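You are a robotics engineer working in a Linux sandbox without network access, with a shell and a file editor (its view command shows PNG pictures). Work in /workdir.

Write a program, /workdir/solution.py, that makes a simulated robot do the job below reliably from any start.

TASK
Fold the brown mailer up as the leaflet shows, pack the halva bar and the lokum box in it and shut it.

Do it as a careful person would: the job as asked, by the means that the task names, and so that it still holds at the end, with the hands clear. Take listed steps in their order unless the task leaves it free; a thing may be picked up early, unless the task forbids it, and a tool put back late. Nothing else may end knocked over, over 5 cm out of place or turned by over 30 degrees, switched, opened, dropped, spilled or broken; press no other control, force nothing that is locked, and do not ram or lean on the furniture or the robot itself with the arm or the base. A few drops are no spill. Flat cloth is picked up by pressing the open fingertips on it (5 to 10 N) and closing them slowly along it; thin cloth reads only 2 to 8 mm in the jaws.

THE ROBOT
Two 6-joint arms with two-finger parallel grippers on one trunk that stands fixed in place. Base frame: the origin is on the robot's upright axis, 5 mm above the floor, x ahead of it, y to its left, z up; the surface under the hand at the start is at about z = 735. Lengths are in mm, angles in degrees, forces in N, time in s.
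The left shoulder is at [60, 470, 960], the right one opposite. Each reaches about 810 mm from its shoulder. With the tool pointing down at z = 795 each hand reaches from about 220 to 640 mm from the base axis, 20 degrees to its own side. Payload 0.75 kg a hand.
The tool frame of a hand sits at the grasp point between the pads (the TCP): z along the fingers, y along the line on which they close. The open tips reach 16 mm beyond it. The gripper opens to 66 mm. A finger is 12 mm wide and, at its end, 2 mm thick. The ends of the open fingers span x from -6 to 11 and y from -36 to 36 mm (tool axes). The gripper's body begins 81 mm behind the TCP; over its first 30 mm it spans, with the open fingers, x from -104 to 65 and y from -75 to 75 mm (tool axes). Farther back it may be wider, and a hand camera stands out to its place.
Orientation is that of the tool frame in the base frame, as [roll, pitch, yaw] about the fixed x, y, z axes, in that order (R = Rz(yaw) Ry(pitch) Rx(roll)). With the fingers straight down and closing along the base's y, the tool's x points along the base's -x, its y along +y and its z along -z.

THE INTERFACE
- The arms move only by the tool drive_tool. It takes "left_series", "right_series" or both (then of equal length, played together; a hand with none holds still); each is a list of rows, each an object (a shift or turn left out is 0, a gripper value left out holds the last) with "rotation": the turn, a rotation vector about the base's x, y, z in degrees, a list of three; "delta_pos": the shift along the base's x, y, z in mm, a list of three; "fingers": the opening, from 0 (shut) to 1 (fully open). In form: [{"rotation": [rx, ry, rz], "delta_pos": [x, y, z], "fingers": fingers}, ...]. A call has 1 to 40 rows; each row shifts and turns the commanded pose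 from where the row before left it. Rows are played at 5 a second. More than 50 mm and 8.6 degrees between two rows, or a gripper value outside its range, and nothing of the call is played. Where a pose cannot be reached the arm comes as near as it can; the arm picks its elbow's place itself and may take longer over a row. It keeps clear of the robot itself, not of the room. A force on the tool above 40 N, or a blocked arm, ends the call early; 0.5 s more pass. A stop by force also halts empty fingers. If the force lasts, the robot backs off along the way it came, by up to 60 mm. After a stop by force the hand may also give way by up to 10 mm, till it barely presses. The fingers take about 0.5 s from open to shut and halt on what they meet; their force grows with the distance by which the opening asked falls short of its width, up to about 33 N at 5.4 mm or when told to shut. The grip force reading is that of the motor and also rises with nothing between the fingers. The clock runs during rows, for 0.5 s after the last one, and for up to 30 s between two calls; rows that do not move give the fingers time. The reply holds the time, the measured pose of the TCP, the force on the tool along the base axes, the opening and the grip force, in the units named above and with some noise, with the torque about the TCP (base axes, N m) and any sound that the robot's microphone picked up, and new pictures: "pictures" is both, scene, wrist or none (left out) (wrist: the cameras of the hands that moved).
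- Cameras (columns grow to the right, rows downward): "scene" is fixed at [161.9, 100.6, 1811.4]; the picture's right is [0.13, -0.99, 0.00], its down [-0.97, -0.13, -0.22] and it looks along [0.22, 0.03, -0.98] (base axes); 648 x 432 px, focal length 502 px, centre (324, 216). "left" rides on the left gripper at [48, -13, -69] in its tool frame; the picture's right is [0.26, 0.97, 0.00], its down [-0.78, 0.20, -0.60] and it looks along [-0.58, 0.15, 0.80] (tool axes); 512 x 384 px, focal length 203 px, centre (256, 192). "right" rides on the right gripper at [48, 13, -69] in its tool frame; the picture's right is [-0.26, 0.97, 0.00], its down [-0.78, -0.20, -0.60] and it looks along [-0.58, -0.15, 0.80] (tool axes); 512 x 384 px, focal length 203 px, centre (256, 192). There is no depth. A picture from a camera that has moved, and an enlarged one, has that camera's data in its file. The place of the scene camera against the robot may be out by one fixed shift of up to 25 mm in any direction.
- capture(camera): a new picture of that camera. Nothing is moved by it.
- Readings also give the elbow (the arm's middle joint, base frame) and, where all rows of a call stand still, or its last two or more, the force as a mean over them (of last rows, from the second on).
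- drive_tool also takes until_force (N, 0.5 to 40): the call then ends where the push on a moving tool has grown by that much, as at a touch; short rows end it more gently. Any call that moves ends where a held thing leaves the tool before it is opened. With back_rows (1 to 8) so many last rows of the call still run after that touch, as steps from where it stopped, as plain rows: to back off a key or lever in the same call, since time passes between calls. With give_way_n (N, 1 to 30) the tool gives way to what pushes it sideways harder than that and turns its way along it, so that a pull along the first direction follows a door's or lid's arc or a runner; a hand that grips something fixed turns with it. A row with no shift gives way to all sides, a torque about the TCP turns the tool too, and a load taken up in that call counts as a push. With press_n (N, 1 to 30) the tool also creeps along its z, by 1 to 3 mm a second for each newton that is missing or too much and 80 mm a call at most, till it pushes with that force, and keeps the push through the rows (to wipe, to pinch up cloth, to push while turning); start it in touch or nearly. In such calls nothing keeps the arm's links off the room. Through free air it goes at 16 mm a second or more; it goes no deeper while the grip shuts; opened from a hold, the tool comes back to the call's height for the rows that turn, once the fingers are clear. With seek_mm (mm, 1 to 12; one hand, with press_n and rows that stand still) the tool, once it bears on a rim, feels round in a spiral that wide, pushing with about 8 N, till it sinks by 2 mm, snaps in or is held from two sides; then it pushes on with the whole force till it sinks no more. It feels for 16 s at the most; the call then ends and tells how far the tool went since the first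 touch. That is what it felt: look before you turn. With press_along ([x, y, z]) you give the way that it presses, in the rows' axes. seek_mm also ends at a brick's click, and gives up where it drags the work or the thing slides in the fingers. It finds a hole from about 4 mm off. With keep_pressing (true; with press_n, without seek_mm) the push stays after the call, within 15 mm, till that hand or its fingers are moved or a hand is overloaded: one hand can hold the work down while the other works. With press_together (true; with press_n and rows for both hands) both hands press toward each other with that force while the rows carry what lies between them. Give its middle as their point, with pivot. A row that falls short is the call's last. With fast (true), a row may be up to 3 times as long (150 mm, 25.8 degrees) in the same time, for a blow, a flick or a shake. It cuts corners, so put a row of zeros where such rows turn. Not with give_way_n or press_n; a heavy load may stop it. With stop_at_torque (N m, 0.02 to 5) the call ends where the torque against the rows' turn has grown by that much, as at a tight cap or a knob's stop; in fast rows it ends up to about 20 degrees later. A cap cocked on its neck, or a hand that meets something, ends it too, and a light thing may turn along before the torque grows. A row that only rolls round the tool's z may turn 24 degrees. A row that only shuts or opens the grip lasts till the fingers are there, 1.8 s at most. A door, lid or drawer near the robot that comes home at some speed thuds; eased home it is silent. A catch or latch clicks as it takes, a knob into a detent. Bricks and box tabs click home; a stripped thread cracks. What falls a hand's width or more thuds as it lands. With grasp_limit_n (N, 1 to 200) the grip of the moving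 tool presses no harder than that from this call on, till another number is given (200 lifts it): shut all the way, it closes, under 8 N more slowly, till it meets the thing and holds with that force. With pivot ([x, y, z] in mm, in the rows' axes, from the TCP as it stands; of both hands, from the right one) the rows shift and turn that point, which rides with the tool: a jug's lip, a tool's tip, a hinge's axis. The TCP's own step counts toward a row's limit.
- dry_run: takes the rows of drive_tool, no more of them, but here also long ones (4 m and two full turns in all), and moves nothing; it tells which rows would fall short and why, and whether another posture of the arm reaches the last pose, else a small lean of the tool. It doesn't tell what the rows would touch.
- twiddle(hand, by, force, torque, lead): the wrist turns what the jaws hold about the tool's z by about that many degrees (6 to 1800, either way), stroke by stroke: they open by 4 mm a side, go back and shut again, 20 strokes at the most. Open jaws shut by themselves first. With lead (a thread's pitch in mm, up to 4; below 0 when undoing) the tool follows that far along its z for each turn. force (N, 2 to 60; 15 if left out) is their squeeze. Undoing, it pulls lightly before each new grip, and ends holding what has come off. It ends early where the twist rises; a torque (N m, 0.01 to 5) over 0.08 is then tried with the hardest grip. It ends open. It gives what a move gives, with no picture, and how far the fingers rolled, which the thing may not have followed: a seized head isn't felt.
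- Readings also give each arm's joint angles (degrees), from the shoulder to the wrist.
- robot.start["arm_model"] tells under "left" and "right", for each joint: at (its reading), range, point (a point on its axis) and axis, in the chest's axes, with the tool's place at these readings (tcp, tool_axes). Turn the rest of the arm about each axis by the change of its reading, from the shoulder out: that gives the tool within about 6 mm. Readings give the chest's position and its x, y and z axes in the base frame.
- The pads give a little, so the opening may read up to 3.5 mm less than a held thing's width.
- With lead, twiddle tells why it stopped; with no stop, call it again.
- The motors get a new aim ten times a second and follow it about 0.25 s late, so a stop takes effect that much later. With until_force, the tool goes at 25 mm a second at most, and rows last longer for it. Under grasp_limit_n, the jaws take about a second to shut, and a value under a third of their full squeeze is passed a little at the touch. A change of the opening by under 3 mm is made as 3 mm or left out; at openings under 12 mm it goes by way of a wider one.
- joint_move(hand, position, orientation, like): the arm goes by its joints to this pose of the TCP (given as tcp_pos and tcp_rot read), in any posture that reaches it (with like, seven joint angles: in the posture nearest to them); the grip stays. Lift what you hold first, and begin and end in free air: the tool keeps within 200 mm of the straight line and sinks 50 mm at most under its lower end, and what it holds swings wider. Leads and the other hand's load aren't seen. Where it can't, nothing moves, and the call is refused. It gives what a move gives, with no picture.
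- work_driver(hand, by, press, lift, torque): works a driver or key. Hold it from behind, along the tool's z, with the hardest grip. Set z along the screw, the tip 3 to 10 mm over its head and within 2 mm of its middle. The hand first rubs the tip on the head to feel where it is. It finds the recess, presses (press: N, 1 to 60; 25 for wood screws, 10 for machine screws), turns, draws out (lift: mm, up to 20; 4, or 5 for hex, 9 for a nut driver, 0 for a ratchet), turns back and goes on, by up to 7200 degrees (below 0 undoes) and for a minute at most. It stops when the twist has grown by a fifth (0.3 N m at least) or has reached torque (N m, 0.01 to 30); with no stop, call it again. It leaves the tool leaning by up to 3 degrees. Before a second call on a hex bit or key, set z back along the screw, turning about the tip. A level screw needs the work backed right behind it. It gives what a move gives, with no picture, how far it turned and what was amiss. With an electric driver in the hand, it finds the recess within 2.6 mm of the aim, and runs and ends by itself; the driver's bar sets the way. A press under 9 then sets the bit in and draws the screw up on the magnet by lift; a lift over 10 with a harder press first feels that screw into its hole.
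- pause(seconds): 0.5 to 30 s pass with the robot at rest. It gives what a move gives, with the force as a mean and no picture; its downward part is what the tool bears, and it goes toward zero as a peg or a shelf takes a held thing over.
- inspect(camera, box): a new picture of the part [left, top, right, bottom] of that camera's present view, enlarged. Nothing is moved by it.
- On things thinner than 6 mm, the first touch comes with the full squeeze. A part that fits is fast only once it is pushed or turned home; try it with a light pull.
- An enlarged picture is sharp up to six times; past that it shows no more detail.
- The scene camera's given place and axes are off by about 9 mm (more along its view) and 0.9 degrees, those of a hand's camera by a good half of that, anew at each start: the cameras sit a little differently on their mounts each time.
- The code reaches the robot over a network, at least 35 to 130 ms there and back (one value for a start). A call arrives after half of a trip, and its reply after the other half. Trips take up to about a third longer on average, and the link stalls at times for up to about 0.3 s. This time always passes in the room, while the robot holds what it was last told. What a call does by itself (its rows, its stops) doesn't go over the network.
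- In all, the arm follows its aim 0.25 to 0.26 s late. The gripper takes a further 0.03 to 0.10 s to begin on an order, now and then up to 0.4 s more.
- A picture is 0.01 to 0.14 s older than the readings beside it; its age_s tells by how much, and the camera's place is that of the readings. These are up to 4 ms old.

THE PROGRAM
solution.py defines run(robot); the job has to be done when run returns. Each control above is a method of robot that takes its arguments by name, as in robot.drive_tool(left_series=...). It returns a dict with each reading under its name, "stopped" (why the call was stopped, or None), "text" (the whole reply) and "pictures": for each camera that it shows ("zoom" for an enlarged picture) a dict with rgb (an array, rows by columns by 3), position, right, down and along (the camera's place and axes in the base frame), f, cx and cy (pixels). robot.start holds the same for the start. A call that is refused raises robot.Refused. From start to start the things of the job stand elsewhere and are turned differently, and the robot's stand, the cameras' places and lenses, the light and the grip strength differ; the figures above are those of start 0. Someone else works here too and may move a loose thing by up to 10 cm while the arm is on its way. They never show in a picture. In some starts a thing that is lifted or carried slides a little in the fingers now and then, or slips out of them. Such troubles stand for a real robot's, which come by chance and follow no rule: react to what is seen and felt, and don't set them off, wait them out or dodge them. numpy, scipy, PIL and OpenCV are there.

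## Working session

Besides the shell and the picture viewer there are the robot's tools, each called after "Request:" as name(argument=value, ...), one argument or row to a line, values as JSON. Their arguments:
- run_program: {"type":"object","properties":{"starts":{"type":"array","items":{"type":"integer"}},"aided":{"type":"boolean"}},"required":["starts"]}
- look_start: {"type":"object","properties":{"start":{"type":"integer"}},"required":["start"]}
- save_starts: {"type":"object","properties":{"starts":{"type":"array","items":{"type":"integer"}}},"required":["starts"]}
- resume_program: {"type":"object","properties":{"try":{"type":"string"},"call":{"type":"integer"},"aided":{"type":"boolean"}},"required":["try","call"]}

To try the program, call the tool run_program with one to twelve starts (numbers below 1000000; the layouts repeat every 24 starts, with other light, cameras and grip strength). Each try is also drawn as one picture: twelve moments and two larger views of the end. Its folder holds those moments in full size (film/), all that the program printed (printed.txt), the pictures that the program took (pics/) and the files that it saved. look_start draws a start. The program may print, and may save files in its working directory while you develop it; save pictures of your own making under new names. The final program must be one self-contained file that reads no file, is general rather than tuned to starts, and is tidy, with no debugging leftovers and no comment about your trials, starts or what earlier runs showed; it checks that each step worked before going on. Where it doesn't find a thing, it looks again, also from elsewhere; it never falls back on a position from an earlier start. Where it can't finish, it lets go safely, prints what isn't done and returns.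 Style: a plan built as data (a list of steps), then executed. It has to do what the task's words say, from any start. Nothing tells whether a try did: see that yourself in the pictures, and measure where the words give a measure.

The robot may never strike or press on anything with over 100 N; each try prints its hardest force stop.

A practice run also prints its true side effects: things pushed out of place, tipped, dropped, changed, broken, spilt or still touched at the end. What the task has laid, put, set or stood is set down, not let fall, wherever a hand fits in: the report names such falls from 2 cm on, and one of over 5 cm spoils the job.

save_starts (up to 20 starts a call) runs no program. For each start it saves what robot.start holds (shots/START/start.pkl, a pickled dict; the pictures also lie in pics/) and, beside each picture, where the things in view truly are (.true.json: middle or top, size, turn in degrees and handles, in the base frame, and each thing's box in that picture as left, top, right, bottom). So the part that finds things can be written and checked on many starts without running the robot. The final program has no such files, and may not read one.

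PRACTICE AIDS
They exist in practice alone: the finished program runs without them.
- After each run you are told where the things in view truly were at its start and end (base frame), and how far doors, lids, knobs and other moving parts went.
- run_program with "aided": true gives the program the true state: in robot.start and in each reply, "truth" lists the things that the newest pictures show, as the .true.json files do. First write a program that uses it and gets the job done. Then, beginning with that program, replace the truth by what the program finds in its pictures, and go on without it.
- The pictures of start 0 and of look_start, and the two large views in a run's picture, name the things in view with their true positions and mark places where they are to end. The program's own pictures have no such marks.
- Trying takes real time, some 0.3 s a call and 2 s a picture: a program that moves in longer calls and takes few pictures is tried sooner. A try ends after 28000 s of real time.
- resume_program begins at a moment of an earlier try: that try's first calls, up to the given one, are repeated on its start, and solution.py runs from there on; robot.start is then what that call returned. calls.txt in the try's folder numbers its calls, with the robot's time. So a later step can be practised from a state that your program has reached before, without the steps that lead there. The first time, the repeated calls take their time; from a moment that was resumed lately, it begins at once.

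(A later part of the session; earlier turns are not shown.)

Request:
run_program(
  starts=[144,145,146,147,148,149,150,151,152,153,154,155],
)

```text
start 144: the program ran to its end; ended at 1013 s after 458 calls; force stops 0; side effects: none; picture: runs/105_start144/film.png
truly, at the start (base frame, mm): brown mailer middle [311.0, 45.0, 745.0], turned -70.0 degrees; halva bar middle [298.0, 487.0, 752.0], turned -60.0 degrees; brown mailer inside top [314.0, 47.0, 746.0], turned -70.0 degrees; lokum box middle [349.0, -238.0, 753.0], turned -11.0 degrees; brown mailer left lid wing middle [441.0, 209.0, 745.0], turned to 0.0 degrees (shut 90.0, open 0.0); brown mailer right front ear middle [269.0, -98.0, 745.0], turned to -0.0 degrees (shut 90.0, open 0.0); brown mailer front wall middle [227.0, 15.0, 745.0], turned to 0.0 degrees (shut 90.0, open 0.0); brown mailer right outer wall middle [354.0, -76.0, 745.0], turned to -0.0 degrees (shut 90.0, open 0.0); brown mailer left back ear middle [353.0, 189.0, 745.0], turned to 0.0 degrees (shut 90.0, open 0.0); brown mailer right wall top middle [366.0, -108.0, 745.0], turned to 0.0 degrees (shut 90.0, open 0.0); brown mailer tuck flap middle [557.0, 134.0, 745.0], turned to -0.0 degrees (shut 90.0, open 0.0); brown mailer right inner wall middle [377.0, -139.0, 745.0], turned to 0.0 degrees (shut 90.0, open 0.0); brown mailer right back ear middle [435.0, -39.0, 745.0], turned to 0.0 degrees (shut 90.0, open 0.0); brown mailer back wall middle [395.0, 76.0, 745.0], turned to -0.0 degrees (shut 90.0, open 0.0); brown mailer lid middle [478.0, 105.0, 745.0], turned to -0.0 degrees (shut 90.0, open 0.0); brown mailer left inner wall middle [244.0, 230.0, 745.0], turned to 0.0 degrees (shut 90.0,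 open 0.0)
truly, at the end (base frame, mm): brown mailer left wall top middle [359.0, 97.0, 806.0], turned to 84.3 degrees (shut 90.0, open 0.0); brown mailer right wall top middle [360.0, -93.0, 806.0], turned to 84.3 degrees (shut 90.0, open 0.0); brown mailer left outer wall middle [359.0, 100.0, 775.0], turned to 89.6 degrees (shut 90.0, open 0.0); brown mailer right outer wall middle [360.0, -97.0, 775.0], turned to 89.6 degrees (shut 90.0, open 0.0); brown mailer left inner wall middle [359.0, 93.0, 776.0], turned to 95.0 degrees (shut 90.0, open 0.0); brown mailer left lid wing middle [360.0, 88.0, 781.0], turned to 92.0 degrees (shut 90.0, open 0.0); brown mailer right inner wall middle [360.0, -89.0, 776.0], turned to 95.0 degrees (shut 90.0, open 0.0); brown mailer right lid wing middle [361.0, -84.0, 781.0], turned to 92.9 degrees (shut 90.0, open 0.0); brown mailer lid middle [360.0, 2.0, 803.0], turned to 91.3 degrees (shut 90.0, open 0.0); brown mailer front wall middle [300.0, 2.0, 775.0], turned to 89.3 degrees (shut 90.0, open 0.0); brown mailer tuck flap middle [303.0, 2.0, 774.0], turned to 88.3 degrees (shut 90.0, open 0.0); brown mailer back wall middle [418.0, 2.0, 775.0], turned to 91.0 degrees (shut 90.0, open 0.0)
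truly, parts that move: brown mailer left lid wing turns from 90 (shut) to 0 (open) degrees: 0 at the start, 0 to 154.6 on the way, 92 at the end; brown mailer right front ear turns from 90 (shut) to 0 (open) degrees: -0 at the start, -21.5 to 147.8 on the way, 89.5 at the end; brown mailer front wall turns from 90 (shut) to 0 (open) degrees: 0 at the start, 0 to 145.7 on the way, 89.3 at the end; brown mailer right outer wall turns from 90 (shut) to 0 (open) degrees: -0 at the start, -0 to 90.4 on the way, 89.6 at the end; brown mailer left back ear turns from 90 (shut) to 0 (open) degrees: 0 at the start, 0 to 143.6 on the way, 89.5 at the end; brown mailer right wall top turns from 90 (shut) to 0 (open) degrees: 0 at the start, -0.1 to 99.5 on the way, 84.3 at the end; brown mailer tuck flap turns from 90 (shut) to 0 (open) degrees: -0 at the start, -27 to 109.6 on the way, 88.3 at the end; brown mailer right inner wall turns from 90 (shut) to 0 (open) degrees: 0 at the start, 0 to 108.5 on the way, 95 at the end
pack the halva bar: the halva bar has been moved
The mailer is folded, packed and shut.

start 145: the program ran to its end; ended at 962 s after 429 calls; force stops 0; side effects: none; picture: runs/105_start145/film.png
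truly, at the start (base frame, mm): brown mailer middle [358.0, -83.0, 732.0], turned -125.0 degrees; halva bar middle [407.0, 284.0, 740.0], turned 101.0 degrees; brown mailer inside top [362.0, -86.0, 734.0], turned -125.0 degrees; lokum box middle [347.0, -527.0, 740.0], turned -129.0 degrees; brown mailer left front ear middle [355.0, 66.0, 732.0], turned to -0.0 degrees (shut 90.0, open 0.0); brown mailer front wall middle [285.0, -33.0, 732.0], turned to 0.0 degrees (shut 90.0, open 0.0); brown mailer right back ear middle [362.0, -233.0, 732.0], turned to 0.0 degrees (shut 90.0, open 0.0); brown mailer right lid wing middle [443.0, -275.0, 732.0], turned to 0.0 degrees (shut 90.0, open 0.0); brown mailer left outer wall middle [432.0, 23.0, 732.0], turned to -0.0 degrees (shut 90.0, open 0.0); brown mailer left wall top middle [451.0, 51.0, 732.0], turned to 0.0 degrees (shut 90.0, open 0.0); brown mailer right outer wall middle [285.0, -189.0, 732.0], turned to -0.0 degrees (shut 90.0, open 0.0); brown mailer right wall top middle [266.0, -217.0, 732.0], turned to 0.0 degrees (shut 90.0, open 0.0); brown mailer right inner wall middle [247.0, -245.0, 732.0], turned to 0.0 degrees (shut 90.0, open 0.0); brown mailer back wall middle [432.0, -134.0, 732.0], turned to -0.0 degrees (shut 90.0, open 0.0); brown mailer lid middle [504.0, -184.0, 732.0], turned to -0.0 degrees (shut 90.0, open 0.0); brown mailer left inner wall middle [470.0, 78.0, 732.0], turned to 0.0 degrees (shut 90.0, open 0.0)
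truly, at the end (base frame, mm): brown mailer middle [362.0, -2.0, 732.0], turned -90.0 degrees; brown mailer right wall top middle [362.0, -97.0, 794.0], turned to 82.7 degrees (shut 90.0, open 0.0); brown mailer left wall top middle [362.0, 93.0, 794.0], turned to 83.7 degrees (shut 90.0, open 0.0); brown mailer right outer wall middle [361.0, -101.0, 763.0], turned to 89.6 degrees (shut 90.0, open 0.0); brown mailer left outer wall middle [362.0, 96.0, 763.0], turned to 89.6 degrees (shut 90.0, open 0.0); brown mailer right front ear middle [328.0, -97.0, 762.0], turned to 89.5 degrees (shut 90.0, open 0.0); brown mailer left front ear middle [329.0, 93.0, 762.0], turned to 89.5 degrees (shut 90.0, open 0.0); brown mailer right inner wall middle [362.0, -94.0, 764.0], turned to 96.6 degrees (shut 90.0, open 0.0); brown mailer left inner wall middle [362.0, 89.0, 764.0], turned to 95.5 degrees (shut 90.0, open 0.0); brown mailer right lid wing middle [362.0, -88.0, 768.0], turned to 93.8 degrees (shut 90.0, open 0.0); brown mailer left lid wing middle [362.0, 83.0, 768.0], turned to 93.6 degrees (shut 90.0, open 0.0); brown mailer lid middle [362.0, -2.0, 791.0], turned to 91.2 degrees (shut 90.0, open 0.0); brown mailer front wall middle [302.0, -2.0, 762.0], turned to 89.2 degrees (shut 90.0, open 0.0); brown mailer tuck flap middle [305.0, -2.0, 761.0], turned to 88.4 degrees (shut 90.0, open 0.0); brown mailer back wall middle [420.0, -2.0, 763.0], turned to 91.1 degrees (shut 90.0, open 0.0); leaflet middle [750.0, -211.0, 863.0], turned -90.0 degrees
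truly, parts that move: brown mailer left front ear turns from 90 (shut) to 0 (open) degrees: -0 at the start, -19.6 to 147.8 on the way, 89.5 at the end; brown mailer front wall turns from 90 (shut) to 0 (open) degrees: 0 at the start, 0 to 145 on the way, 89.2 at the end; brown mailer right back ear turns from 90 (shut) to 0 (open) degrees: 0 at the start, 0 to 139.3 on the way, 89.5 at the end; brown mailer right lid wing turns from 90 (shut) to 0 (open) degrees: 0 at the start, -0.2 to 157.6 on the way, 93.8 at the end; brown mailer left outer wall turns from 90 (shut) to 0 (open) degrees: -0 at the start, -0 to 90.4 on the way, 89.6 at the end; brown mailer left wall top turns from 90 (shut) to 0 (open) degrees: 0 at the start, 0 to 99.5 on the way, 83.7 at the end; brown mailer right outer wall turns from 90 (shut) to 0 (open) degrees: -0 at the start, -0 to 90.4 on the way, 89.6 at the end; brown mailer right wall top turns from 90 (shut) to 0 (open) degrees: 0 at the start, -0.1 to 99.6 on the way, 82.7 at the end
The mailer is folded, packed and shut.

start 146: the program ran to its end; ended at 971 s after 432 calls; force stops 0; side effects: none; picture: runs/105_start146/film.png
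truly, at the start (base frame, mm): brown mailer middle [323.0, -53.0, 734.0], turned -84.0 degrees; halva bar middle [522.0, 353.0, 741.0], turned 127.0 degrees; brown mailer inside top [327.0, -52.0, 735.0], turned -84.0 degrees; lokum box middle [292.0, -372.0, 742.0], turned 141.0 degrees; brown mailer right inner wall middle [344.0, -248.0, 734.0], turned to 0.0 degrees (shut 90.0, open 0.0); brown mailer right wall top middle [340.0, -215.0, 734.0], turned to 0.0 degrees (shut 90.0, open 0.0); brown mailer right back ear middle [424.0, -164.0, 734.0], turned to 0.0 degrees (shut 90.0, open 0.0); brown mailer right outer wall middle [337.0, -181.0, 734.0], turned to -0.0 degrees (shut 90.0, open 0.0); brown mailer right lid wing middle [512.0, -143.0, 734.0], turned to 0.0 degrees (shut 90.0, open 0.0); brown mailer left wall top middle [306.0, 109.0, 734.0], turned to 0.0 degrees (shut 90.0, open 0.0); brown mailer right front ear middle [248.0, -183.0, 734.0], turned to -0.0 degrees (shut 90.0, open 0.0); brown mailer left outer wall middle [309.0, 76.0, 734.0], turned to -0.0 degrees (shut 90.0, open 0.0); brown mailer left inner wall middle [302.0, 142.0, 734.0], turned to 0.0 degrees (shut 90.0, open 0.0); brown mailer left back ear middle [398.0, 77.0, 734.0], turned to 0.0 degrees (shut 90.0, open 0.0); brown mailer back wall middle [412.0, -43.0, 734.0], turned to -0.0 degrees (shut 90.0, open 0.0); brown mailer left front ear middle [222.0, 58.0, 734.0], turned to -0.0 degrees (shut 90.0, open 0.0)
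truly, at the end (base frame, mm): brown mailer left wall top middle [356.0, 98.0, 795.0], turned to 85.1 degrees (shut 90.0, open 0.0); brown mailer right wall top middle [362.0, -92.0, 795.0], turned to 83.6 degrees (shut 90.0, open 0.0); brown mailer left outer wall middle [356.0, 102.0, 765.0], turned to 89.6 degrees (shut 90.0, open 0.0); brown mailer right outer wall middle [362.0, -95.0, 765.0], turned to 89.6 degrees (shut 90.0, open 0.0); brown mailer right front ear middle [328.0, -93.0, 763.0], turned to 89.5 degrees (shut 90.0, open 0.0); brown mailer left front ear middle [323.0, 97.0, 763.0], turned to 89.5 degrees (shut 90.0, open 0.0); brown mailer left inner wall middle [356.0, 95.0, 766.0], turned to 94.2 degrees (shut 90.0, open 0.0); brown mailer right inner wall middle [361.0, -88.0, 766.0], turned to 95.7 degrees (shut 90.0, open 0.0); brown mailer left lid wing middle [357.0, 89.0, 770.0], turned to 92.1 degrees (shut 90.0, open 0.0); brown mailer right lid wing middle [362.0, -83.0, 770.0], turned to 92.7 degrees (shut 90.0, open 0.0); brown mailer lid middle [359.0, 3.0, 793.0], turned to 91.5 degrees (shut 90.0, open 0.0); brown mailer front wall middle [299.0, 1.0, 764.0], turned to 89.3 degrees (shut 90.0, open 0.0); brown mailer tuck flap middle [302.0, 2.0, 763.0], turned to 88.1 degrees (shut 90.0, open 0.0); brown mailer back wall middle [417.0, 5.0, 765.0], turned to 90.9 degrees (shut 90.0, open 0.0)
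truly, parts that move: brown mailer right inner wall turns from 90 (shut) to 0 (open) degrees: 0 at the start, 0 to 109.5 on the way, 95.7 at the end; brown mailer right wall top turns from 90 (shut) to 0 (open) degrees: 0 at the start, 0 to 99.5 on the way, 83.6 at the end; brown mailer right back ear turns from 90 (shut) to 0 (open) degrees: 0 at the start, 0 to 143 on the way, 89.5 at the end; brown mailer right outer wall turns from 90 (shut) to 0 (open) degrees: -0 at the start, -0 to 90.4 on the way, 89.6 at the end; brown mailer right lid wing turns from 90 (shut) to 0 (open) degrees: 0 at the start, 0 to 155.7 on the way, 92.7 at the end; brown mailer left wall top turns from 90 (shut) to 0 (open) degrees: 0 at the start, -0.2 to 99.2 on the way, 85.1 at the end; brown mailer right front ear turns from 90 (shut) to 0 (open) degrees: -0 at the start, -20.7 to 150.4 on the way, 89.5 at the end; brown mailer left outer wall turns from 90 (shut) to 0 (open) degrees: -0 at the start, -0.1 to 90.5 on the way, 89.6 at the end
The mailer is folded, packed and shut.

start 147: the program ran to its end; ended at 1087 s after 486 calls; force stops 0; side effects: none; picture: runs/105_start147/film.png
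truly, at the start (base frame, mm): brown mailer middle [310.0, 43.0, 745.0], turned -81.0 degrees; halva bar middle [455.0, 352.0, 752.0], turned 133.0 degrees; brown mailer inside top [314.0, 44.0, 746.0], turned -81.0 degrees; lokum box middle [572.0, -127.0, 753.0], turned 166.0 degrees; brown mailer left lid wing middle [468.0, 181.0, 745.0], turned to 0.0 degrees (shut 90.0, open 0.0); brown mailer left back ear middle [377.0, 177.0, 745.0], turned to 0.0 degrees (shut 90.0, open 0.0); brown mailer left inner wall middle [277.0, 237.0, 745.0], turned to 0.0 degrees (shut 90.0, open 0.0); brown mailer left wall top middle [283.0, 204.0, 745.0], turned to 0.0 degrees (shut 90.0, open 0.0); brown mailer right outer wall middle [331.0, -84.0, 745.0], turned to -0.0 degrees (shut 90.0, open 0.0); brown mailer right front ear middle [243.0, -91.0, 745.0], turned to -0.0 degrees (shut 90.0, open 0.0); brown mailer left outer wall middle [289.0, 170.0, 745.0], turned to -0.0 degrees (shut 90.0, open 0.0); brown mailer right wall top middle [337.0, -117.0, 745.0], turned to 0.0 degrees (shut 90.0, open 0.0); brown mailer front wall middle [222.0, 29.0, 745.0], turned to 0.0 degrees (shut 90.0, open 0.0); brown mailer right inner wall middle [342.0, -150.0, 745.0], turned to 0.0 degrees (shut 90.0, open 0.0); brown mailer right back ear middle [417.0, -62.0, 745.0], turned to 0.0 degrees (shut 90.0, open 0.0); brown mailer back wall middle [398.0, 58.0, 745.0], turned to -0.0 degrees (shut 90.0, open 0.0)
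truly, at the end (base frame, mm): brown mailer middle [360.0, 4.0, 745.0], turned -90.0 degrees; brown mailer left wall top middle [361.0, 99.0, 806.0], turned to 84.8 degrees (shut 90.0, open 0.0); brown mailer right wall top middle [359.0, -91.0, 806.0], turned to 88.9 degrees (shut 90.0, open 0.0); brown mailer left outer wall middle [361.0, 102.0, 776.0], turned to 89.6 degrees (shut 90.0, open 0.0); brown mailer left front ear middle [327.0, 99.0, 774.0], turned to 89.5 degrees (shut 90.0, open 0.0); brown mailer right outer wall middle [359.0, -95.0, 776.0], turned to 89.5 degrees (shut 90.0, open 0.0); brown mailer left inner wall middle [361.0, 95.0, 777.0], turned to 94.5 degrees (shut 90.0, open 0.0); brown mailer left lid wing middle [361.0, 90.0, 781.0], turned to 92.2 degrees (shut 90.0, open 0.0); brown mailer right inner wall middle [359.0, -88.0, 776.0], turned to 90.4 degrees (shut 90.0, open 0.0); brown mailer right lid wing middle [360.0, -82.0, 781.0], turned to 92.4 degrees (shut 90.0, open 0.0); brown mailer lid middle [360.0, 4.0, 804.0], turned to 91.2 degrees (shut 90.0, open 0.0); brown mailer front wall middle [301.0, 4.0, 775.0], turned to 89.2 degrees (shut 90.0, open 0.0); brown mailer tuck flap middle [304.0, 4.0, 774.0], turned to 88.4 degrees (shut 90.0, open 0.0); brown mailer back wall middle [418.0, 3.0, 776.0], turned to 91.1 degrees (shut 90.0, open 0.0)
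truly, parts that move: brown mailer left lid wing turns from 90 (shut) to 0 (open) degrees: 0 at the start, 0 to 154.9 on the way, 92.2 at the end; brown mailer left back ear turns from 90 (shut) to 0 (open) degrees: 0 at the start, -0.5 to 144 on the way, 89.5 at the end; brown mailer left inner wall turns from 90 (shut) to 0 (open) degrees: 0 at the start, -0.1 to 108.2 on the way, 94.5 at the end; brown mailer left wall top turns from 90 (shut) to 0 (open) degrees: 0 at the start, -0.1 to 99.3 on the way, 84.8 at the end; brown mailer right outer wall turns from 90 (shut) to 0 (open) degrees: -0 at the start, -0 to 90.4 on the way, 89.5 at the end; brown mailer right front ear turns from 90 (shut) to 0 (open) degrees: -0 at the start, -20.2 to 145.6 on the way, 89.5 at the end; brown mailer left outer wall turns from 90 (shut) to 0 (open) degrees: -0 at the start, -0 to 90.5 on the way, 89.6 at the end; brown mailer right wall top turns from 90 (shut) to 0 (open) degrees: 0 at the start, 0 to 99.5 on the way, 88.9 at the end
make room beside the halva bar: the halva bar has been moved
The mailer is folded, packed and shut.

start 148: the program ran to its end; ended at 1020 s after 448 calls; force stops 1, the hardest at 40 N; side effects: none; picture: runs/105_start148/film.png
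truly, at the start (base frame, mm): brown mailer middle [285.0, 64.0, 743.0], turned -66.0 degrees; halva bar middle [450.0, 332.0, 751.0], turned -173.0 degrees; brown mailer inside top [289.0, 66.0, 745.0], turned -66.0 degrees; lokum box middle [467.0, -207.0, 751.0], turned 153.0 degrees; brown mailer right wall top middle [350.0, -85.0, 743.0], turned to 0.0 degrees (shut 90.0, open 0.0); brown mailer right inner wall middle [363.0, -116.0, 743.0], turned to 0.0 degrees (shut 90.0, open 0.0); brown mailer right outer wall middle [337.0, -54.0, 743.0], turned to -0.0 degrees (shut 90.0, open 0.0); brown mailer right front ear middle [253.0, -82.0, 743.0], turned to -0.0 degrees (shut 90.0, open 0.0); brown mailer right back ear middle [414.0, -12.0, 743.0], turned to 0.0 degrees (shut 90.0, open 0.0); brown mailer left lid wing middle [405.0, 236.0, 743.0], turned to 0.0 degrees (shut 90.0, open 0.0); brown mailer front wall middle [203.0, 29.0, 743.0], turned to 0.0 degrees (shut 90.0, open 0.0); brown mailer left back ear middle [318.0, 211.0, 743.0], turned to 0.0 degrees (shut 90.0, open 0.0); brown mailer back wall middle [367.0, 100.0, 743.0], turned to -0.0 degrees (shut 90.0, open 0.0); brown mailer right lid wing middle [493.0, 35.0, 743.0], turned to 0.0 degrees (shut 90.0, open 0.0); brown mailer lid middle [448.0, 135.0, 743.0], turned to -0.0 degrees (shut 90.0, open 0.0); brown mailer tuck flap middle [525.0, 169.0, 743.0], turned to -0.0 degrees (shut 90.0, open 0.0)
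truly, at the end (base frame, mm): brown mailer middle [346.0, 1.0, 743.0], turned -90.0 degrees; brown mailer right wall top middle [347.0, -94.0, 805.0], turned to 89.3 degrees (shut 90.0, open 0.0); brown mailer left wall top middle [346.0, 96.0, 805.0], turned to 84.9 degrees (shut 90.0, open 0.0); brown mailer right outer wall middle [347.0, -98.0, 774.0], turned to 89.5 degrees (shut 90.0, open 0.0); brown mailer left outer wall middle [346.0, 100.0, 774.0], turned to 89.6 degrees (shut 90.0, open 0.0); brown mailer right front ear middle [314.0, -94.0, 773.0], turned to 89.5 degrees (shut 90.0, open 0.0); brown mailer left front ear middle [313.0, 96.0, 773.0], turned to 89.5 degrees (shut 90.0, open 0.0); brown mailer right lid wing middle [347.0, -86.0, 780.0], turned to 90.1 degrees (shut 90.0, open 0.0); brown mailer left inner wall middle [346.0, 92.0, 775.0], turned to 94.4 degrees (shut 90.0, open 0.0); brown mailer right inner wall middle [347.0, -90.0, 775.0], turned to 90.0 degrees (shut 90.0, open 0.0); brown mailer left lid wing middle [347.0, 87.0, 780.0], turned to 92.6 degrees (shut 90.0, open 0.0); brown mailer lid middle [347.0, 1.0, 802.0], turned to 91.5 degrees (shut 90.0, open 0.0); brown mailer front wall middle [287.0, 1.0, 774.0], turned to 89.3 degrees (shut 90.0, open 0.0); brown mailer tuck flap middle [290.0, 1.0, 773.0], turned to 88.1 degrees (shut 90.0, open 0.0); brown mailer back wall middle [405.0, 1.0, 774.0], turned to 90.8 degrees (shut 90.0, open 0.0)
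truly, parts that move: brown mailer right wall top turns from 90 (shut) to 0 (open) degrees: 0 at the start, -0.2 to 99.4 on the way, 89.3 at the end; brown mailer right inner wall turns from 90 (shut) to 0 (open) degrees: 0 at the start, -0.2 to 109.8 on the way, 90 at the end; brown mailer right outer wall turns from 90 (shut) to 0 (open) degrees: -0 at the start, -0 to 90.4 on the way, 89.5 at the end; brown mailer right front ear turns from 90 (shut) to 0 (open) degrees: -0 at the start, -21.6 to 146.7 on the way, 89.5 at the end; brown mailer right back ear turns from 90 (shut) to 0 (open) degrees: 0 at the start, -0.1 to 142.6 on the way, 89.5 at the end; brown mailer left lid wing turns from 90 (shut) to 0 (open) degrees: 0 at the start, 0 to 155.5 on the way, 92.6 at the end; brown mailer front wall turns from 90 (shut) to 0 (open) degrees: 0 at the start, 0 to 145.7 on the way, 89.3 at the end; brown mailer left back ear turns from 90 (shut) to 0 (open) degrees: 0 at the start, 0 to 143.6 on the way, 89.5 at the end
The mailer is folded, packed and shut.

start 149: the program ran to its end; ended at 979 s after 450 calls; force stops 0; side effects: none; picture: runs/105_start149/film.png
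truly, at the start (base frame, mm): brown mailer middle [339.0, -116.0, 732.0], turned -117.0 degrees; halva bar middle [584.0, 223.0, 740.0], turned -60.0 degrees; brown mailer inside top [343.0, -118.0, 734.0], turned -117.0 degrees; lokum box middle [501.0, -375.0, 740.0], turned 172.0 degrees; brown mailer right back ear middle [363.0, -264.0, 732.0], turned to 0.0 degrees (shut 90.0, open 0.0); brown mailer right outer wall middle [280.0, -231.0, 732.0], turned to -0.0 degrees (shut 90.0, open 0.0); brown mailer left front ear middle [316.0, 32.0, 732.0], turned to -0.0 degrees (shut 90.0, open 0.0); brown mailer right wall top middle [265.0, -261.0, 732.0], turned to 0.0 degrees (shut 90.0, open 0.0); brown mailer back wall middle [419.0, -157.0, 732.0], turned to -0.0 degrees (shut 90.0, open 0.0); brown mailer right inner wall middle [250.0, -291.0, 732.0], turned to 0.0 degrees (shut 90.0, open 0.0); brown mailer right lid wing middle [448.0, -295.0, 732.0], turned to 0.0 degrees (shut 90.0, open 0.0); brown mailer front wall middle [260.0, -76.0, 732.0], turned to 0.0 degrees (shut 90.0, open 0.0); brown mailer left outer wall middle [398.0, -2.0, 732.0], turned to -0.0 degrees (shut 90.0, open 0.0); brown mailer left wall top middle [414.0, 29.0, 732.0], turned to 0.0 degrees (shut 90.0, open 0.0); brown mailer right front ear middle [206.0, -184.0, 732.0], turned to -0.0 degrees (shut 90.0, open 0.0); brown mailer left inner wall middle [429.0, 58.0, 732.0], turned to 0.0 degrees (shut 90.0, open 0.0)
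truly, at the end (base frame, mm): brown mailer middle [384.0, -6.0, 732.0], turned -90.0 degrees; brown mailer right wall top middle [385.0, -101.0, 794.0], turned to 83.1 degrees (shut 90.0, open 0.0); brown mailer left wall top middle [383.0, 89.0, 794.0], turned to 83.8 degrees (shut 90.0, open 0.0); brown mailer right front ear middle [351.0, -102.0, 762.0], turned to 89.5 degrees (shut 90.0, open 0.0); brown mailer right outer wall middle [385.0, -105.0, 763.0], turned to 89.6 degrees (shut 90.0, open 0.0); brown mailer right lid wing middle [385.0, -94.0, 769.0], turned to 89.0 degrees (shut 90.0, open 0.0); brown mailer right inner wall middle [385.0, -98.0, 764.0], turned to 96.2 degrees (shut 90.0, open 0.0); brown mailer left front ear middle [350.0, 89.0, 762.0], turned to 89.5 degrees (shut 90.0, open 0.0); brown mailer left outer wall middle [383.0, 92.0, 763.0], turned to 89.6 degrees (shut 90.0, open 0.0); brown mailer left inner wall middle [383.0, 85.0, 764.0], turned to 95.5 degrees (shut 90.0, open 0.0); brown mailer left lid wing middle [384.0, 80.0, 769.0], turned to 92.4 degrees (shut 90.0, open 0.0); brown mailer lid middle [384.0, -6.0, 791.0], turned to 91.1 degrees (shut 90.0, open 0.0); brown mailer front wall middle [325.0, -7.0, 763.0], turned to 89.2 degrees (shut 90.0, open 0.0); brown mailer tuck flap middle [328.0, -7.0, 762.0], turned to 88.5 degrees (shut 90.0, open 0.0); brown mailer back wall middle [442.0, -6.0, 763.0], turned to 91.2 degrees (shut 90.0, open 0.0); leaflet middle [766.0, -183.0, 864.0], turned -89.0 degrees
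truly, parts that move: brown mailer right back ear turns from 90 (shut) to 0 (open) degrees: 0 at the start, -0.1 to 145.7 on the way, 89.5 at the end; brown mailer right outer wall turns from 90 (shut) to 0 (open) degrees: -0 at the start, -0 to 90.4 on the way, 89.6 at the end; brown mailer left front ear turns from 90 (shut) to 0 (open) degrees: -0 at the start, -21.3 to 148.1 on the way, 89.5 at the end; brown mailer right wall top turns from 90 (shut) to 0 (open) degrees: 0 at the start, -0.2 to 99.5 on the way, 83.1 at the end; brown mailer back wall turns from 90 (shut) to 0 (open) degrees: -0 at the start, -0.1 to 126.2 on the way, 91.2 at the end; brown mailer right inner wall turns from 90 (shut) to 0 (open) degrees: 0 at the start, -0.1 to 108.3 on the way, 96.2 at the end; brown mailer right lid wing turns from 90 (shut) to 0 (open) degrees: 0 at the start, 0 to 146.8 on the way, 89 at the end; brown mailer front wall turns from 90 (shut) to 0 (open) degrees: 0 at the start, 0 to 145.7 on the way, 89.2 at the end
The mailer is folded, packed and shut.

start 150: the program ran to its end; ended at 996 s after 431 calls; force stops 0; side effects: none; picture: runs/105_start150/film.png
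truly, at the start (base frame, mm): brown mailer middle [345.0, -1.0, 737.0], turned -113.0 degrees; halva bar middle [502.0, 328.0, 744.0], turned 56.0 degrees; brown mailer inside top [349.0, -2.0, 738.0], turned -113.0 degrees; lokum box middle [325.0, -337.0, 745.0], turned 85.0 degrees; brown mailer left wall top middle [408.0, 149.0, 737.0], turned to 0.0 degrees (shut 90.0, open 0.0); brown mailer left inner wall middle [421.0, 180.0, 737.0], turned to 0.0 degrees (shut 90.0, open 0.0); brown mailer left outer wall middle [395.0, 118.0, 737.0], turned to -0.0 degrees (shut 90.0, open 0.0); brown mailer left front ear middle [311.0, 145.0, 737.0], turned to -0.0 degrees (shut 90.0, open 0.0); brown mailer left back ear middle [473.0, 76.0, 737.0], turned to 0.0 degrees (shut 90.0, open 0.0); brown mailer front wall middle [263.0, 34.0, 737.0], turned to 0.0 degrees (shut 90.0, open 0.0); brown mailer back wall middle [428.0, -36.0, 737.0], turned to -0.0 degrees (shut 90.0, open 0.0); brown mailer left lid wing middle [552.0, 31.0, 737.0], turned to 0.0 degrees (shut 90.0, open 0.0); brown mailer right outer wall middle [295.0, -120.0, 737.0], turned to -0.0 degrees (shut 90.0, open 0.0); brown mailer right wall top middle [282.0, -151.0, 737.0], turned to 0.0 degrees (shut 90.0, open 0.0); brown mailer right back ear middle [379.0, -147.0, 737.0], turned to 0.0 degrees (shut 90.0, open 0.0); brown mailer right inner wall middle [269.0, -182.0, 737.0], turned to 0.0 degrees (shut 90.0, open 0.0)
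truly, at the end (base frame, mm): brown mailer left wall top middle [368.0, 90.0, 798.0], turned to 84.3 degrees (shut 90.0, open 0.0); brown mailer right wall top middle [368.0, -100.0, 798.0], turned to 82.8 degrees (shut 90.0, open 0.0); brown mailer left outer wall middle [368.0, 94.0, 768.0], turned to 89.6 degrees (shut 90.0, open 0.0); brown mailer right outer wall middle [368.0, -103.0, 768.0], turned to 89.6 degrees (shut 90.0, open 0.0); brown mailer right front ear middle [335.0, -100.0, 766.0], turned to 89.5 degrees (shut 90.0, open 0.0); brown mailer left inner wall middle [368.0, 86.0, 769.0], turned to 95.0 degrees (shut 90.0, open 0.0); brown mailer left lid wing middle [369.0, 82.0, 773.0], turned to 90.8 degrees (shut 90.0, open 0.0); brown mailer right inner wall middle [368.0, -96.0, 769.0], turned to 96.5 degrees (shut 90.0, open 0.0); brown mailer right lid wing middle [368.0, -91.0, 773.0], turned to 93.1 degrees (shut 90.0, open 0.0); brown mailer lid middle [368.0, -5.0, 796.0], turned to 91.2 degrees (shut 90.0, open 0.0); brown mailer front wall middle [309.0, -5.0, 767.0], turned to 89.2 degrees (shut 90.0, open 0.0); brown mailer tuck flap middle [312.0, -5.0, 766.0], turned to 88.3 degrees (shut 90.0, open 0.0); brown mailer back wall middle [426.0, -5.0, 768.0], turned to 91.1 degrees (shut 90.0, open 0.0)
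truly, parts that move: brown mailer left wall top turns from 90 (shut) to 0 (open) degrees: 0 at the start, 0 to 99.1 on the way, 84.3 at the end; brown mailer left inner wall turns from 90 (shut) to 0 (open) degrees: 0 at the start, 0 to 106.8 on the way, 95 at the end; brown mailer left outer wall turns from 90 (shut) to 0 (open) degrees: -0 at the start, -0 to 90.4 on the way, 89.6 at the end; brown mailer left front ear turns from 90 (shut) to 0 (open) degrees: -0 at the start, -19.6 to 146.5 on the way, 89.5 at the end; brown mailer left back ear turns from 90 (shut) to 0 (open) degrees: 0 at the start, -0.3 to 144.2 on the way, 89.5 at the end; brown mailer front wall turns from 90 (shut) to 0 (open) degrees: 0 at the start, 0 to 144.9 on the way, 89.2 at the end; brown mailer back wall turns from 90 (shut) to 0 (open) degrees: -0 at the start, -0.8 to 129.5 on the way, 91.1 at the end; brown mailer left lid wing turns from 90 (shut) to 0 (open) degrees: 0 at the start, 0 to 152.6 on the way, 90.8 at the end
The mailer is folded, packed and shut.

start 151: the program ran to its end; ended at 988 s after 435 calls; force stops 0; side effects: none; picture: runs/105_start151/film.png
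truly, at the start (base frame, mm): brown mailer middle [323.0, 25.0, 735.0], turned -66.0 degrees; halva bar middle [430.0, 289.0, 742.0], turned 66.0 degrees; brown mailer inside top [326.0, 27.0, 736.0], turned -66.0 degrees; lokum box middle [589.0, -190.0, 743.0], turned -105.0 degrees; brown mailer left lid wing middle [441.0, 198.0, 735.0], turned to 0.0 degrees (shut 90.0, open 0.0); brown mailer left back ear middle [354.0, 172.0, 735.0], turned to 0.0 degrees (shut 90.0, open 0.0); brown mailer left inner wall middle [242.0, 204.0, 735.0], turned to 0.0 degrees (shut 90.0, open 0.0); brown mailer left wall top middle [256.0, 174.0, 735.0], turned to 0.0 degrees (shut 90.0, open 0.0); brown mailer right outer wall middle [376.0, -93.0, 735.0], turned to -0.0 degrees (shut 90.0, open 0.0); brown mailer right front ear middle [292.0, -121.0, 735.0], turned to -0.0 degrees (shut 90.0, open 0.0); brown mailer left outer wall middle [270.0, 143.0, 735.0], turned to -0.0 degrees (shut 90.0, open 0.0); brown mailer right wall top middle [389.0, -123.0, 735.0], turned to 0.0 degrees (shut 90.0, open 0.0); brown mailer right inner wall middle [403.0, -154.0, 735.0], turned to 0.0 degrees (shut 90.0, open 0.0); brown mailer lid middle [485.0, 98.0, 735.0], turned to -0.0 degrees (shut 90.0, open 0.0); brown mailer back wall middle [405.0, 62.0, 735.0], turned to -0.0 degrees (shut 90.0, open 0.0); brown mailer right back ear middle [453.0, -49.0, 735.0], turned to 0.0 degrees (shut 90.0, open 0.0)
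truly, at the end (base frame, mm): brown mailer middle [368.0, 1.0, 735.0], turned -90.0 degrees; brown mailer left wall top middle [368.0, 96.0, 796.0], turned to 85.8 degrees (shut 90.0, open 0.0); brown mailer right wall top middle [368.0, -95.0, 796.0], turned to 83.3 degrees (shut 90.0, open 0.0); brown mailer left outer wall middle [368.0, 99.0, 765.0], turned to 89.6 degrees (shut 90.0, open 0.0); brown mailer right outer wall middle [368.0, -98.0, 765.0], turned to 89.6 degrees (shut 90.0, open 0.0); brown mailer right front ear middle [335.0, -95.0, 764.0], turned to 89.5 degrees (shut 90.0, open 0.0); brown mailer left inner wall middle [368.0, 92.0, 766.0], turned to 93.5 degrees (shut 90.0, open 0.0); brown mailer left lid wing middle [369.0, 87.0, 771.0], turned to 90.7 degrees (shut 90.0, open 0.0); brown mailer right inner wall middle [368.0, -91.0, 766.0], turned to 96.0 degrees (shut 90.0, open 0.0); brown mailer right lid wing middle [369.0, -85.0, 771.0], turned to 92.7 degrees (shut 90.0, open 0.0); brown mailer lid middle [369.0, 1.0, 793.0], turned to 91.5 degrees (shut 90.0, open 0.0); brown mailer front wall middle [309.0, 0.0, 765.0], turned to 89.3 degrees (shut 90.0, open 0.0); brown mailer tuck flap middle [312.0, 0.0, 764.0], turned to 88.0 degrees (shut 90.0, open 0.0); brown mailer back wall middle [427.0, 1.0, 765.0], turned to 90.8 degrees (shut 90.0, open 0.0); leaflet middle [738.0, 201.0, 866.0], turned -88.0 degrees
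truly, parts that move: brown mailer left lid wing turns from 90 (shut) to 0 (open) degrees: 0 at the start, 0 to 152.5 on the way, 90.7 at the end; brown mailer left back ear turns from 90 (shut) to 0 (open) degrees: 0 at the start, -0.2 to 144.5 on the way, 89.5 at the end; brown mailer left inner wall turns from 90 (shut) to 0 (open) degrees: 0 at the start, 0 to 107.1 on the way, 93.5 at the end; brown mailer left wall top turns from 90 (shut) to 0 (open) degrees: 0 at the start, -0.1 to 99.5 on the way, 85.8 at the end; brown mailer right outer wall turns from 90 (shut) to 0 (open) degrees: -0 at the start, -0 to 90.4 on the way, 89.6 at the end; brown mailer right front ear turns from 90 (shut) to 0 (open) degrees: -0 at the start, -19.4 to 149.7 on the way, 89.5 at the end; brown mailer left outer wall turns from 90 (shut) to 0 (open) degrees: -0 at the start, -0.4 to 90.4 on the way, 89.6 at the end; brown mailer right wall top turns from 90 (shut) to 0 (open) degrees: 0 at the start, 0 to 99.5 on the way, 83.3 at the end
The mailer is folded, packed and shut.

start 152: the program ran to its end; ended at 978 s after 436 calls; force stops 0; side effects: none; picture: runs/105_start152/film.png
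truly, at the start (base frame, mm): brown mailer middle [344.0, 45.0, 749.0], turned -102.0 degrees; halva bar middle [400.0, 346.0, 757.0], turned 107.0 degrees; brown mailer inside top [347.0, 44.0, 751.0], turned -102.0 degrees; lokum box middle [578.0, -242.0, 757.0], turned 160.0 degrees; brown mailer right outer wall middle [317.0, -81.0, 749.0], turned to -0.0 degrees (shut 90.0, open 0.0); brown mailer right wall top middle [310.0, -115.0, 749.0], turned to 0.0 degrees (shut 90.0, open 0.0); brown mailer right back ear middle [404.0, -92.0, 749.0], turned to 0.0 degrees (shut 90.0, open 0.0); brown mailer right inner wall middle [303.0, -147.0, 749.0], turned to 0.0 degrees (shut 90.0, open 0.0); brown mailer right front ear middle [232.0, -55.0, 749.0], turned to -0.0 degrees (shut 90.0, open 0.0); brown mailer back wall middle [431.0, 26.0, 749.0], turned to -0.0 degrees (shut 90.0, open 0.0); brown mailer right lid wing middle [495.0, -100.0, 749.0], turned to 0.0 degrees (shut 90.0, open 0.0); brown mailer left inner wall middle [384.0, 237.0, 749.0], turned to 0.0 degrees (shut 90.0, open 0.0); brown mailer left wall top middle [378.0, 204.0, 749.0], turned to 0.0 degrees (shut 90.0, open 0.0); brown mailer front wall middle [256.0, 63.0, 749.0], turned to 0.0 degrees (shut 90.0, open 0.0); brown mailer left outer wall middle [370.0, 171.0, 749.0], turned to -0.0 degrees (shut 90.0, open 0.0); brown mailer left front ear middle [283.0, 182.0, 749.0], turned to -0.0 degrees (shut 90.0, open 0.0)
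truly, at the end (base frame, mm): brown mailer middle [375.0, 2.0, 749.0], turned -89.0 degrees; brown mailer left wall top middle [373.0, 97.0, 810.0], turned to 84.9 degrees (shut 90.0, open 0.0); brown mailer right wall top middle [376.0, -93.0, 810.0], turned to 84.0 degrees (shut 90.0, open 0.0); brown mailer left outer wall middle [373.0, 100.0, 780.0], turned to 89.6 degrees (shut 90.0, open 0.0); brown mailer right outer wall middle [376.0, -97.0, 780.0], turned to 89.6 degrees (shut 90.0, open 0.0); brown mailer right front ear middle [343.0, -94.0, 779.0], turned to 89.5 degrees (shut 90.0, open 0.0); brown mailer left inner wall middle [373.0, 93.0, 781.0], turned to 94.4 degrees (shut 90.0, open 0.0); brown mailer left lid wing middle [374.0, 88.0, 785.0], turned to 91.9 degrees (shut 90.0, open 0.0); brown mailer right inner wall middle [376.0, -89.0, 781.0], turned to 95.3 degrees (shut 90.0, open 0.0); brown mailer right lid wing middle [377.0, -85.0, 785.0], turned to 90.9 degrees (shut 90.0, open 0.0); brown mailer lid middle [375.0, 2.0, 808.0], turned to 91.1 degrees (shut 90.0, open 0.0); brown mailer front wall middle [315.0, 1.0, 779.0], turned to 89.2 degrees (shut 90.0, open 0.0); brown mailer tuck flap middle [318.0, 1.0, 778.0], turned to 88.4 degrees (shut 90.0, open 0.0); brown mailer back wall middle [433.0, 3.0, 780.0], turned to 91.2 degrees (shut 90.0, open 0.0)
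truly, parts that move: brown mailer right outer wall turns from 90 (shut) to 0 (open) degrees: -0 at the start, -0.2 to 90.4 on the way, 89.6 at the end; brown mailer right wall top turns from 90 (shut) to 0 (open) degrees: 0 at the start, -1.6 to 99.5 on the way, 84 at the end; brown mailer right back ear turns from 90 (shut) to 0 (open) degrees: 0 at the start, 0 to 142.6 on the way, 89.5 at the end; brown mailer right inner wall turns from 90 (shut) to 0 (open) degrees: 0 at the start, -1.3 to 109.3 on the way, 95.3 at the end; brown mailer right front ear turns from 90 (shut) to 0 (open) degrees: -0 at the start, -19.8 to 148.1 on the way, 89.5 at the end; brown mailer back wall turns from 90 (shut) to 0 (open) degrees: -0 at the start, -0 to 127.4 on the way, 91.2 at the end; brown mailer right lid wing turns from 90 (shut) to 0 (open) degrees: 0 at the start, 0 to 152.8 on the way, 90.9 at the end; brown mailer left inner wall turns from 90 (shut) to 0 (open) degrees: 0 at the start, 0 to 107.3 on the way, 94.4 at the end
pack the halva bar: stopped in row 5 (left hand): the held thing left the tool; the commanded pose is now the measured one
The mailer is folded, packed and shut.

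start 153: the program ran to its end; ended at 1014 s after 443 calls; force stops 0; side effects: none; picture: runs/105_start153/film.png
truly, at the start (base frame, mm): brown mailer middle [308.0, -51.0, 734.0], turned -52.0 degrees; halva bar middle [256.0, 249.0, 742.0], turned 15.0 degrees; brown mailer inside top [311.0, -48.0, 736.0], turned -52.0 degrees; lokum box middle [442.0, -298.0, 742.0], turned 47.0 degrees; brown mailer left back ear middle [304.0, 99.0, 734.0], turned to 0.0 degrees (shut 90.0, open 0.0); brown mailer back wall middle [379.0, 4.0, 734.0], turned to -0.0 degrees (shut 90.0, open 0.0); brown mailer left lid wing middle [383.0, 145.0, 734.0], turned to 0.0 degrees (shut 90.0, open 0.0); brown mailer right inner wall middle [428.0, -206.0, 734.0], turned to 0.0 degrees (shut 90.0, open 0.0); brown mailer lid middle [449.0, 58.0, 734.0], turned to -0.0 degrees (shut 90.0, open 0.0); brown mailer right wall top middle [408.0, -180.0, 734.0], turned to 0.0 degrees (shut 90.0, open 0.0); brown mailer left outer wall middle [230.0, 52.0, 734.0], turned to -0.0 degrees (shut 90.0, open 0.0); brown mailer left wall top middle [209.0, 78.0, 734.0], turned to 0.0 degrees (shut 90.0, open 0.0); brown mailer right outer wall middle [387.0, -153.0, 734.0], turned to -0.0 degrees (shut 90.0, open 0.0); brown mailer right front ear middle [312.0, -200.0, 734.0], turned to -0.0 degrees (shut 90.0, open 0.0); brown mailer left inner wall middle [189.0, 105.0, 734.0], turned to 0.0 degrees (shut 90.0, open 0.0); brown mailer tuck flap middle [516.0, 109.0, 734.0], turned to -0.0 degrees (shut 90.0, open 0.0)
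truly, at the end (base frame, mm): brown mailer middle [364.0, 0.0, 734.0], turned -90.0 degrees; brown mailer left wall top middle [364.0, 95.0, 796.0], turned to 84.7 degrees (shut 90.0, open 0.0); brown mailer right wall top middle [364.0, -95.0, 796.0], turned to 83.3 degrees (shut 90.0, open 0.0); brown mailer left outer wall middle [364.0, 98.0, 765.0], turned to 89.6 degrees (shut 90.0, open 0.0); brown mailer left front ear middle [331.0, 95.0, 764.0], turned to 89.5 degrees (shut 90.0, open 0.0); brown mailer right outer wall middle [364.0, -99.0, 765.0], turned to 89.6 degrees (shut 90.0, open 0.0); brown mailer left inner wall middle [364.0, 91.0, 766.0], turned to 94.6 degrees (shut 90.0, open 0.0); brown mailer left lid wing middle [365.0, 86.0, 770.0], turned to 91.4 degrees (shut 90.0, open 0.0); brown mailer right front ear middle [330.0, -95.0, 764.0], turned to 89.5 degrees (shut 90.0, open 0.0); brown mailer right inner wall middle [364.0, -92.0, 766.0], turned to 96.0 degrees (shut 90.0, open 0.0); brown mailer right lid wing middle [364.0, -86.0, 770.0], turned to 94.5 degrees (shut 90.0, open 0.0); brown mailer lid middle [365.0, 0.0, 793.0], turned to 91.5 degrees (shut 90.0, open 0.0); brown mailer front wall middle [305.0, 0.0, 764.0], turned to 89.3 degrees (shut 90.0, open 0.0); brown mailer tuck flap middle [308.0, 0.0, 763.0], turned to 88.0 degrees (shut 90.0, open 0.0); brown mailer back wall middle [422.0, -1.0, 765.0], turned to 90.8 degrees (shut 90.0, open 0.0)
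truly, parts that move: brown mailer left back ear turns from 90 (shut) to 0 (open) degrees: 0 at the start, 0 to 145.6 on the way, 89.5 at the end; brown mailer back wall turns from 90 (shut) to 0 (open) degrees: -0 at the start, -0 to 128.4 on the way, 90.8 at the end; brown mailer left lid wing turns from 90 (shut) to 0 (open) degrees: 0 at the start, 0 to 153.7 on the way, 91.4 at the end; brown mailer right inner wall turns from 90 (shut) to 0 (open) degrees: 0 at the start, 0 to 107.6 on the way, 96 at the end; brown mailer lid turns from 90 (shut) to 0 (open) degrees: -0 at the start, -2.4 to 91.5 on the way, 91.5 at the end; brown mailer right wall top turns from 90 (shut) to 0 (open) degrees: 0 at the start, 0 to 99.5 on the way, 83.3 at the end; brown mailer left outer wall turns from 90 (shut) to 0 (open) degrees: -0 at the start, -0 to 90.4 on the way, 89.6 at the end; brown mailer left wall top turns from 90 (shut) to 0 (open) degrees: 0 at the start, 0 to 99.2 on the way, 84.7 at the end
The mailer is folded, packed and shut.

start 154: the program ran to its end; ended at 965 s after 428 calls; force stops 0; side effects: none; picture: runs/105_start154/film.png
truly, at the start (base frame, mm): brown mailer middle [340.0, 82.0, 742.0], turned -35.0 degrees; halva bar middle [287.0, 400.0, 749.0], turned 12.0 degrees; brown mailer inside top [342.0, 85.0, 743.0], turned -35.0 degrees; lokum box middle [521.0, -186.0, 750.0], turned 170.0 degrees; brown mailer left lid wing middle [352.0, 291.0, 742.0], turned to 0.0 degrees (shut 90.0, open 0.0); brown mailer left back ear middle [291.0, 223.0, 742.0], turned to 0.0 degrees (shut 90.0, open 0.0); brown mailer right front ear middle [389.0, -60.0, 742.0], turned to -0.0 degrees (shut 90.0, open 0.0);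 brown mailer front wall middle [289.0, 8.0, 742.0], turned to 0.0 degrees (shut 90.0, open 0.0); brown mailer right outer wall middle [446.0, 8.0, 742.0], turned to -0.0 degrees (shut 90.0, open 0.0); brown mailer lid middle [441.0, 227.0, 742.0], turned to -0.0 degrees (shut 90.0, open 0.0); brown mailer right wall top middle [474.0, -11.0, 742.0], turned to 0.0 degrees (shut 90.0, open 0.0); brown mailer back wall middle [391.0, 155.0, 742.0], turned to -0.0 degrees (shut 90.0, open 0.0); brown mailer tuck flap middle [489.0, 297.0, 742.0], turned to -0.0 degrees (shut 90.0, open 0.0); brown mailer left outer wall middle [234.0, 155.0, 742.0], turned to -0.0 degrees (shut 90.0, open 0.0); brown mailer right inner wall middle [501.0, -30.0, 742.0], turned to 0.0 degrees (shut 90.0, open 0.0); brown mailer left wall top middle [206.0, 175.0, 742.0], turned to 0.0 degrees (shut 90.0, open 0.0)
truly, at the end (base frame, mm): brown mailer left wall top middle [365.0, 98.0, 803.0], turned to 84.3 degrees (shut 90.0, open 0.0); brown mailer right wall top middle [365.0, -93.0, 803.0], turned to 85.3 degrees (shut 90.0, open 0.0); brown mailer left outer wall middle [365.0, 101.0, 772.0], turned to 89.6 degrees (shut 90.0, open 0.0); brown mailer right outer wall middle [365.0, -96.0, 772.0], turned to 89.6 degrees (shut 90.0, open 0.0); brown mailer right front ear middle [332.0, -93.0, 771.0], turned to 89.5 degrees (shut 90.0, open 0.0); brown mailer left inner wall middle [365.0, 94.0, 773.0], turned to 95.0 degrees (shut 90.0, open 0.0); brown mailer left lid wing middle [365.0, 89.0, 778.0], turned to 90.4 degrees (shut 90.0, open 0.0); brown mailer right inner wall middle [365.0, -89.0, 773.0], turned to 94.0 degrees (shut 90.0, open 0.0); brown mailer right lid wing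 middle [366.0, -83.0, 778.0], turned to 92.5 degrees (shut 90.0, open 0.0); brown mailer lid middle [365.0, 3.0, 800.0], turned to 91.3 degrees (shut 90.0, open 0.0); brown mailer front wall middle [305.0, 2.0, 772.0], turned to 89.3 degrees (shut 90.0, open 0.0); brown mailer tuck flap middle [309.0, 2.0, 771.0], turned to 88.2 degrees (shut 90.0, open 0.0); brown mailer back wall middle [423.0, 3.0, 772.0], turned to 91.0 degrees (shut 90.0, open 0.0); leaflet middle [710.0, 285.0, 873.0], turned -64.0 degrees
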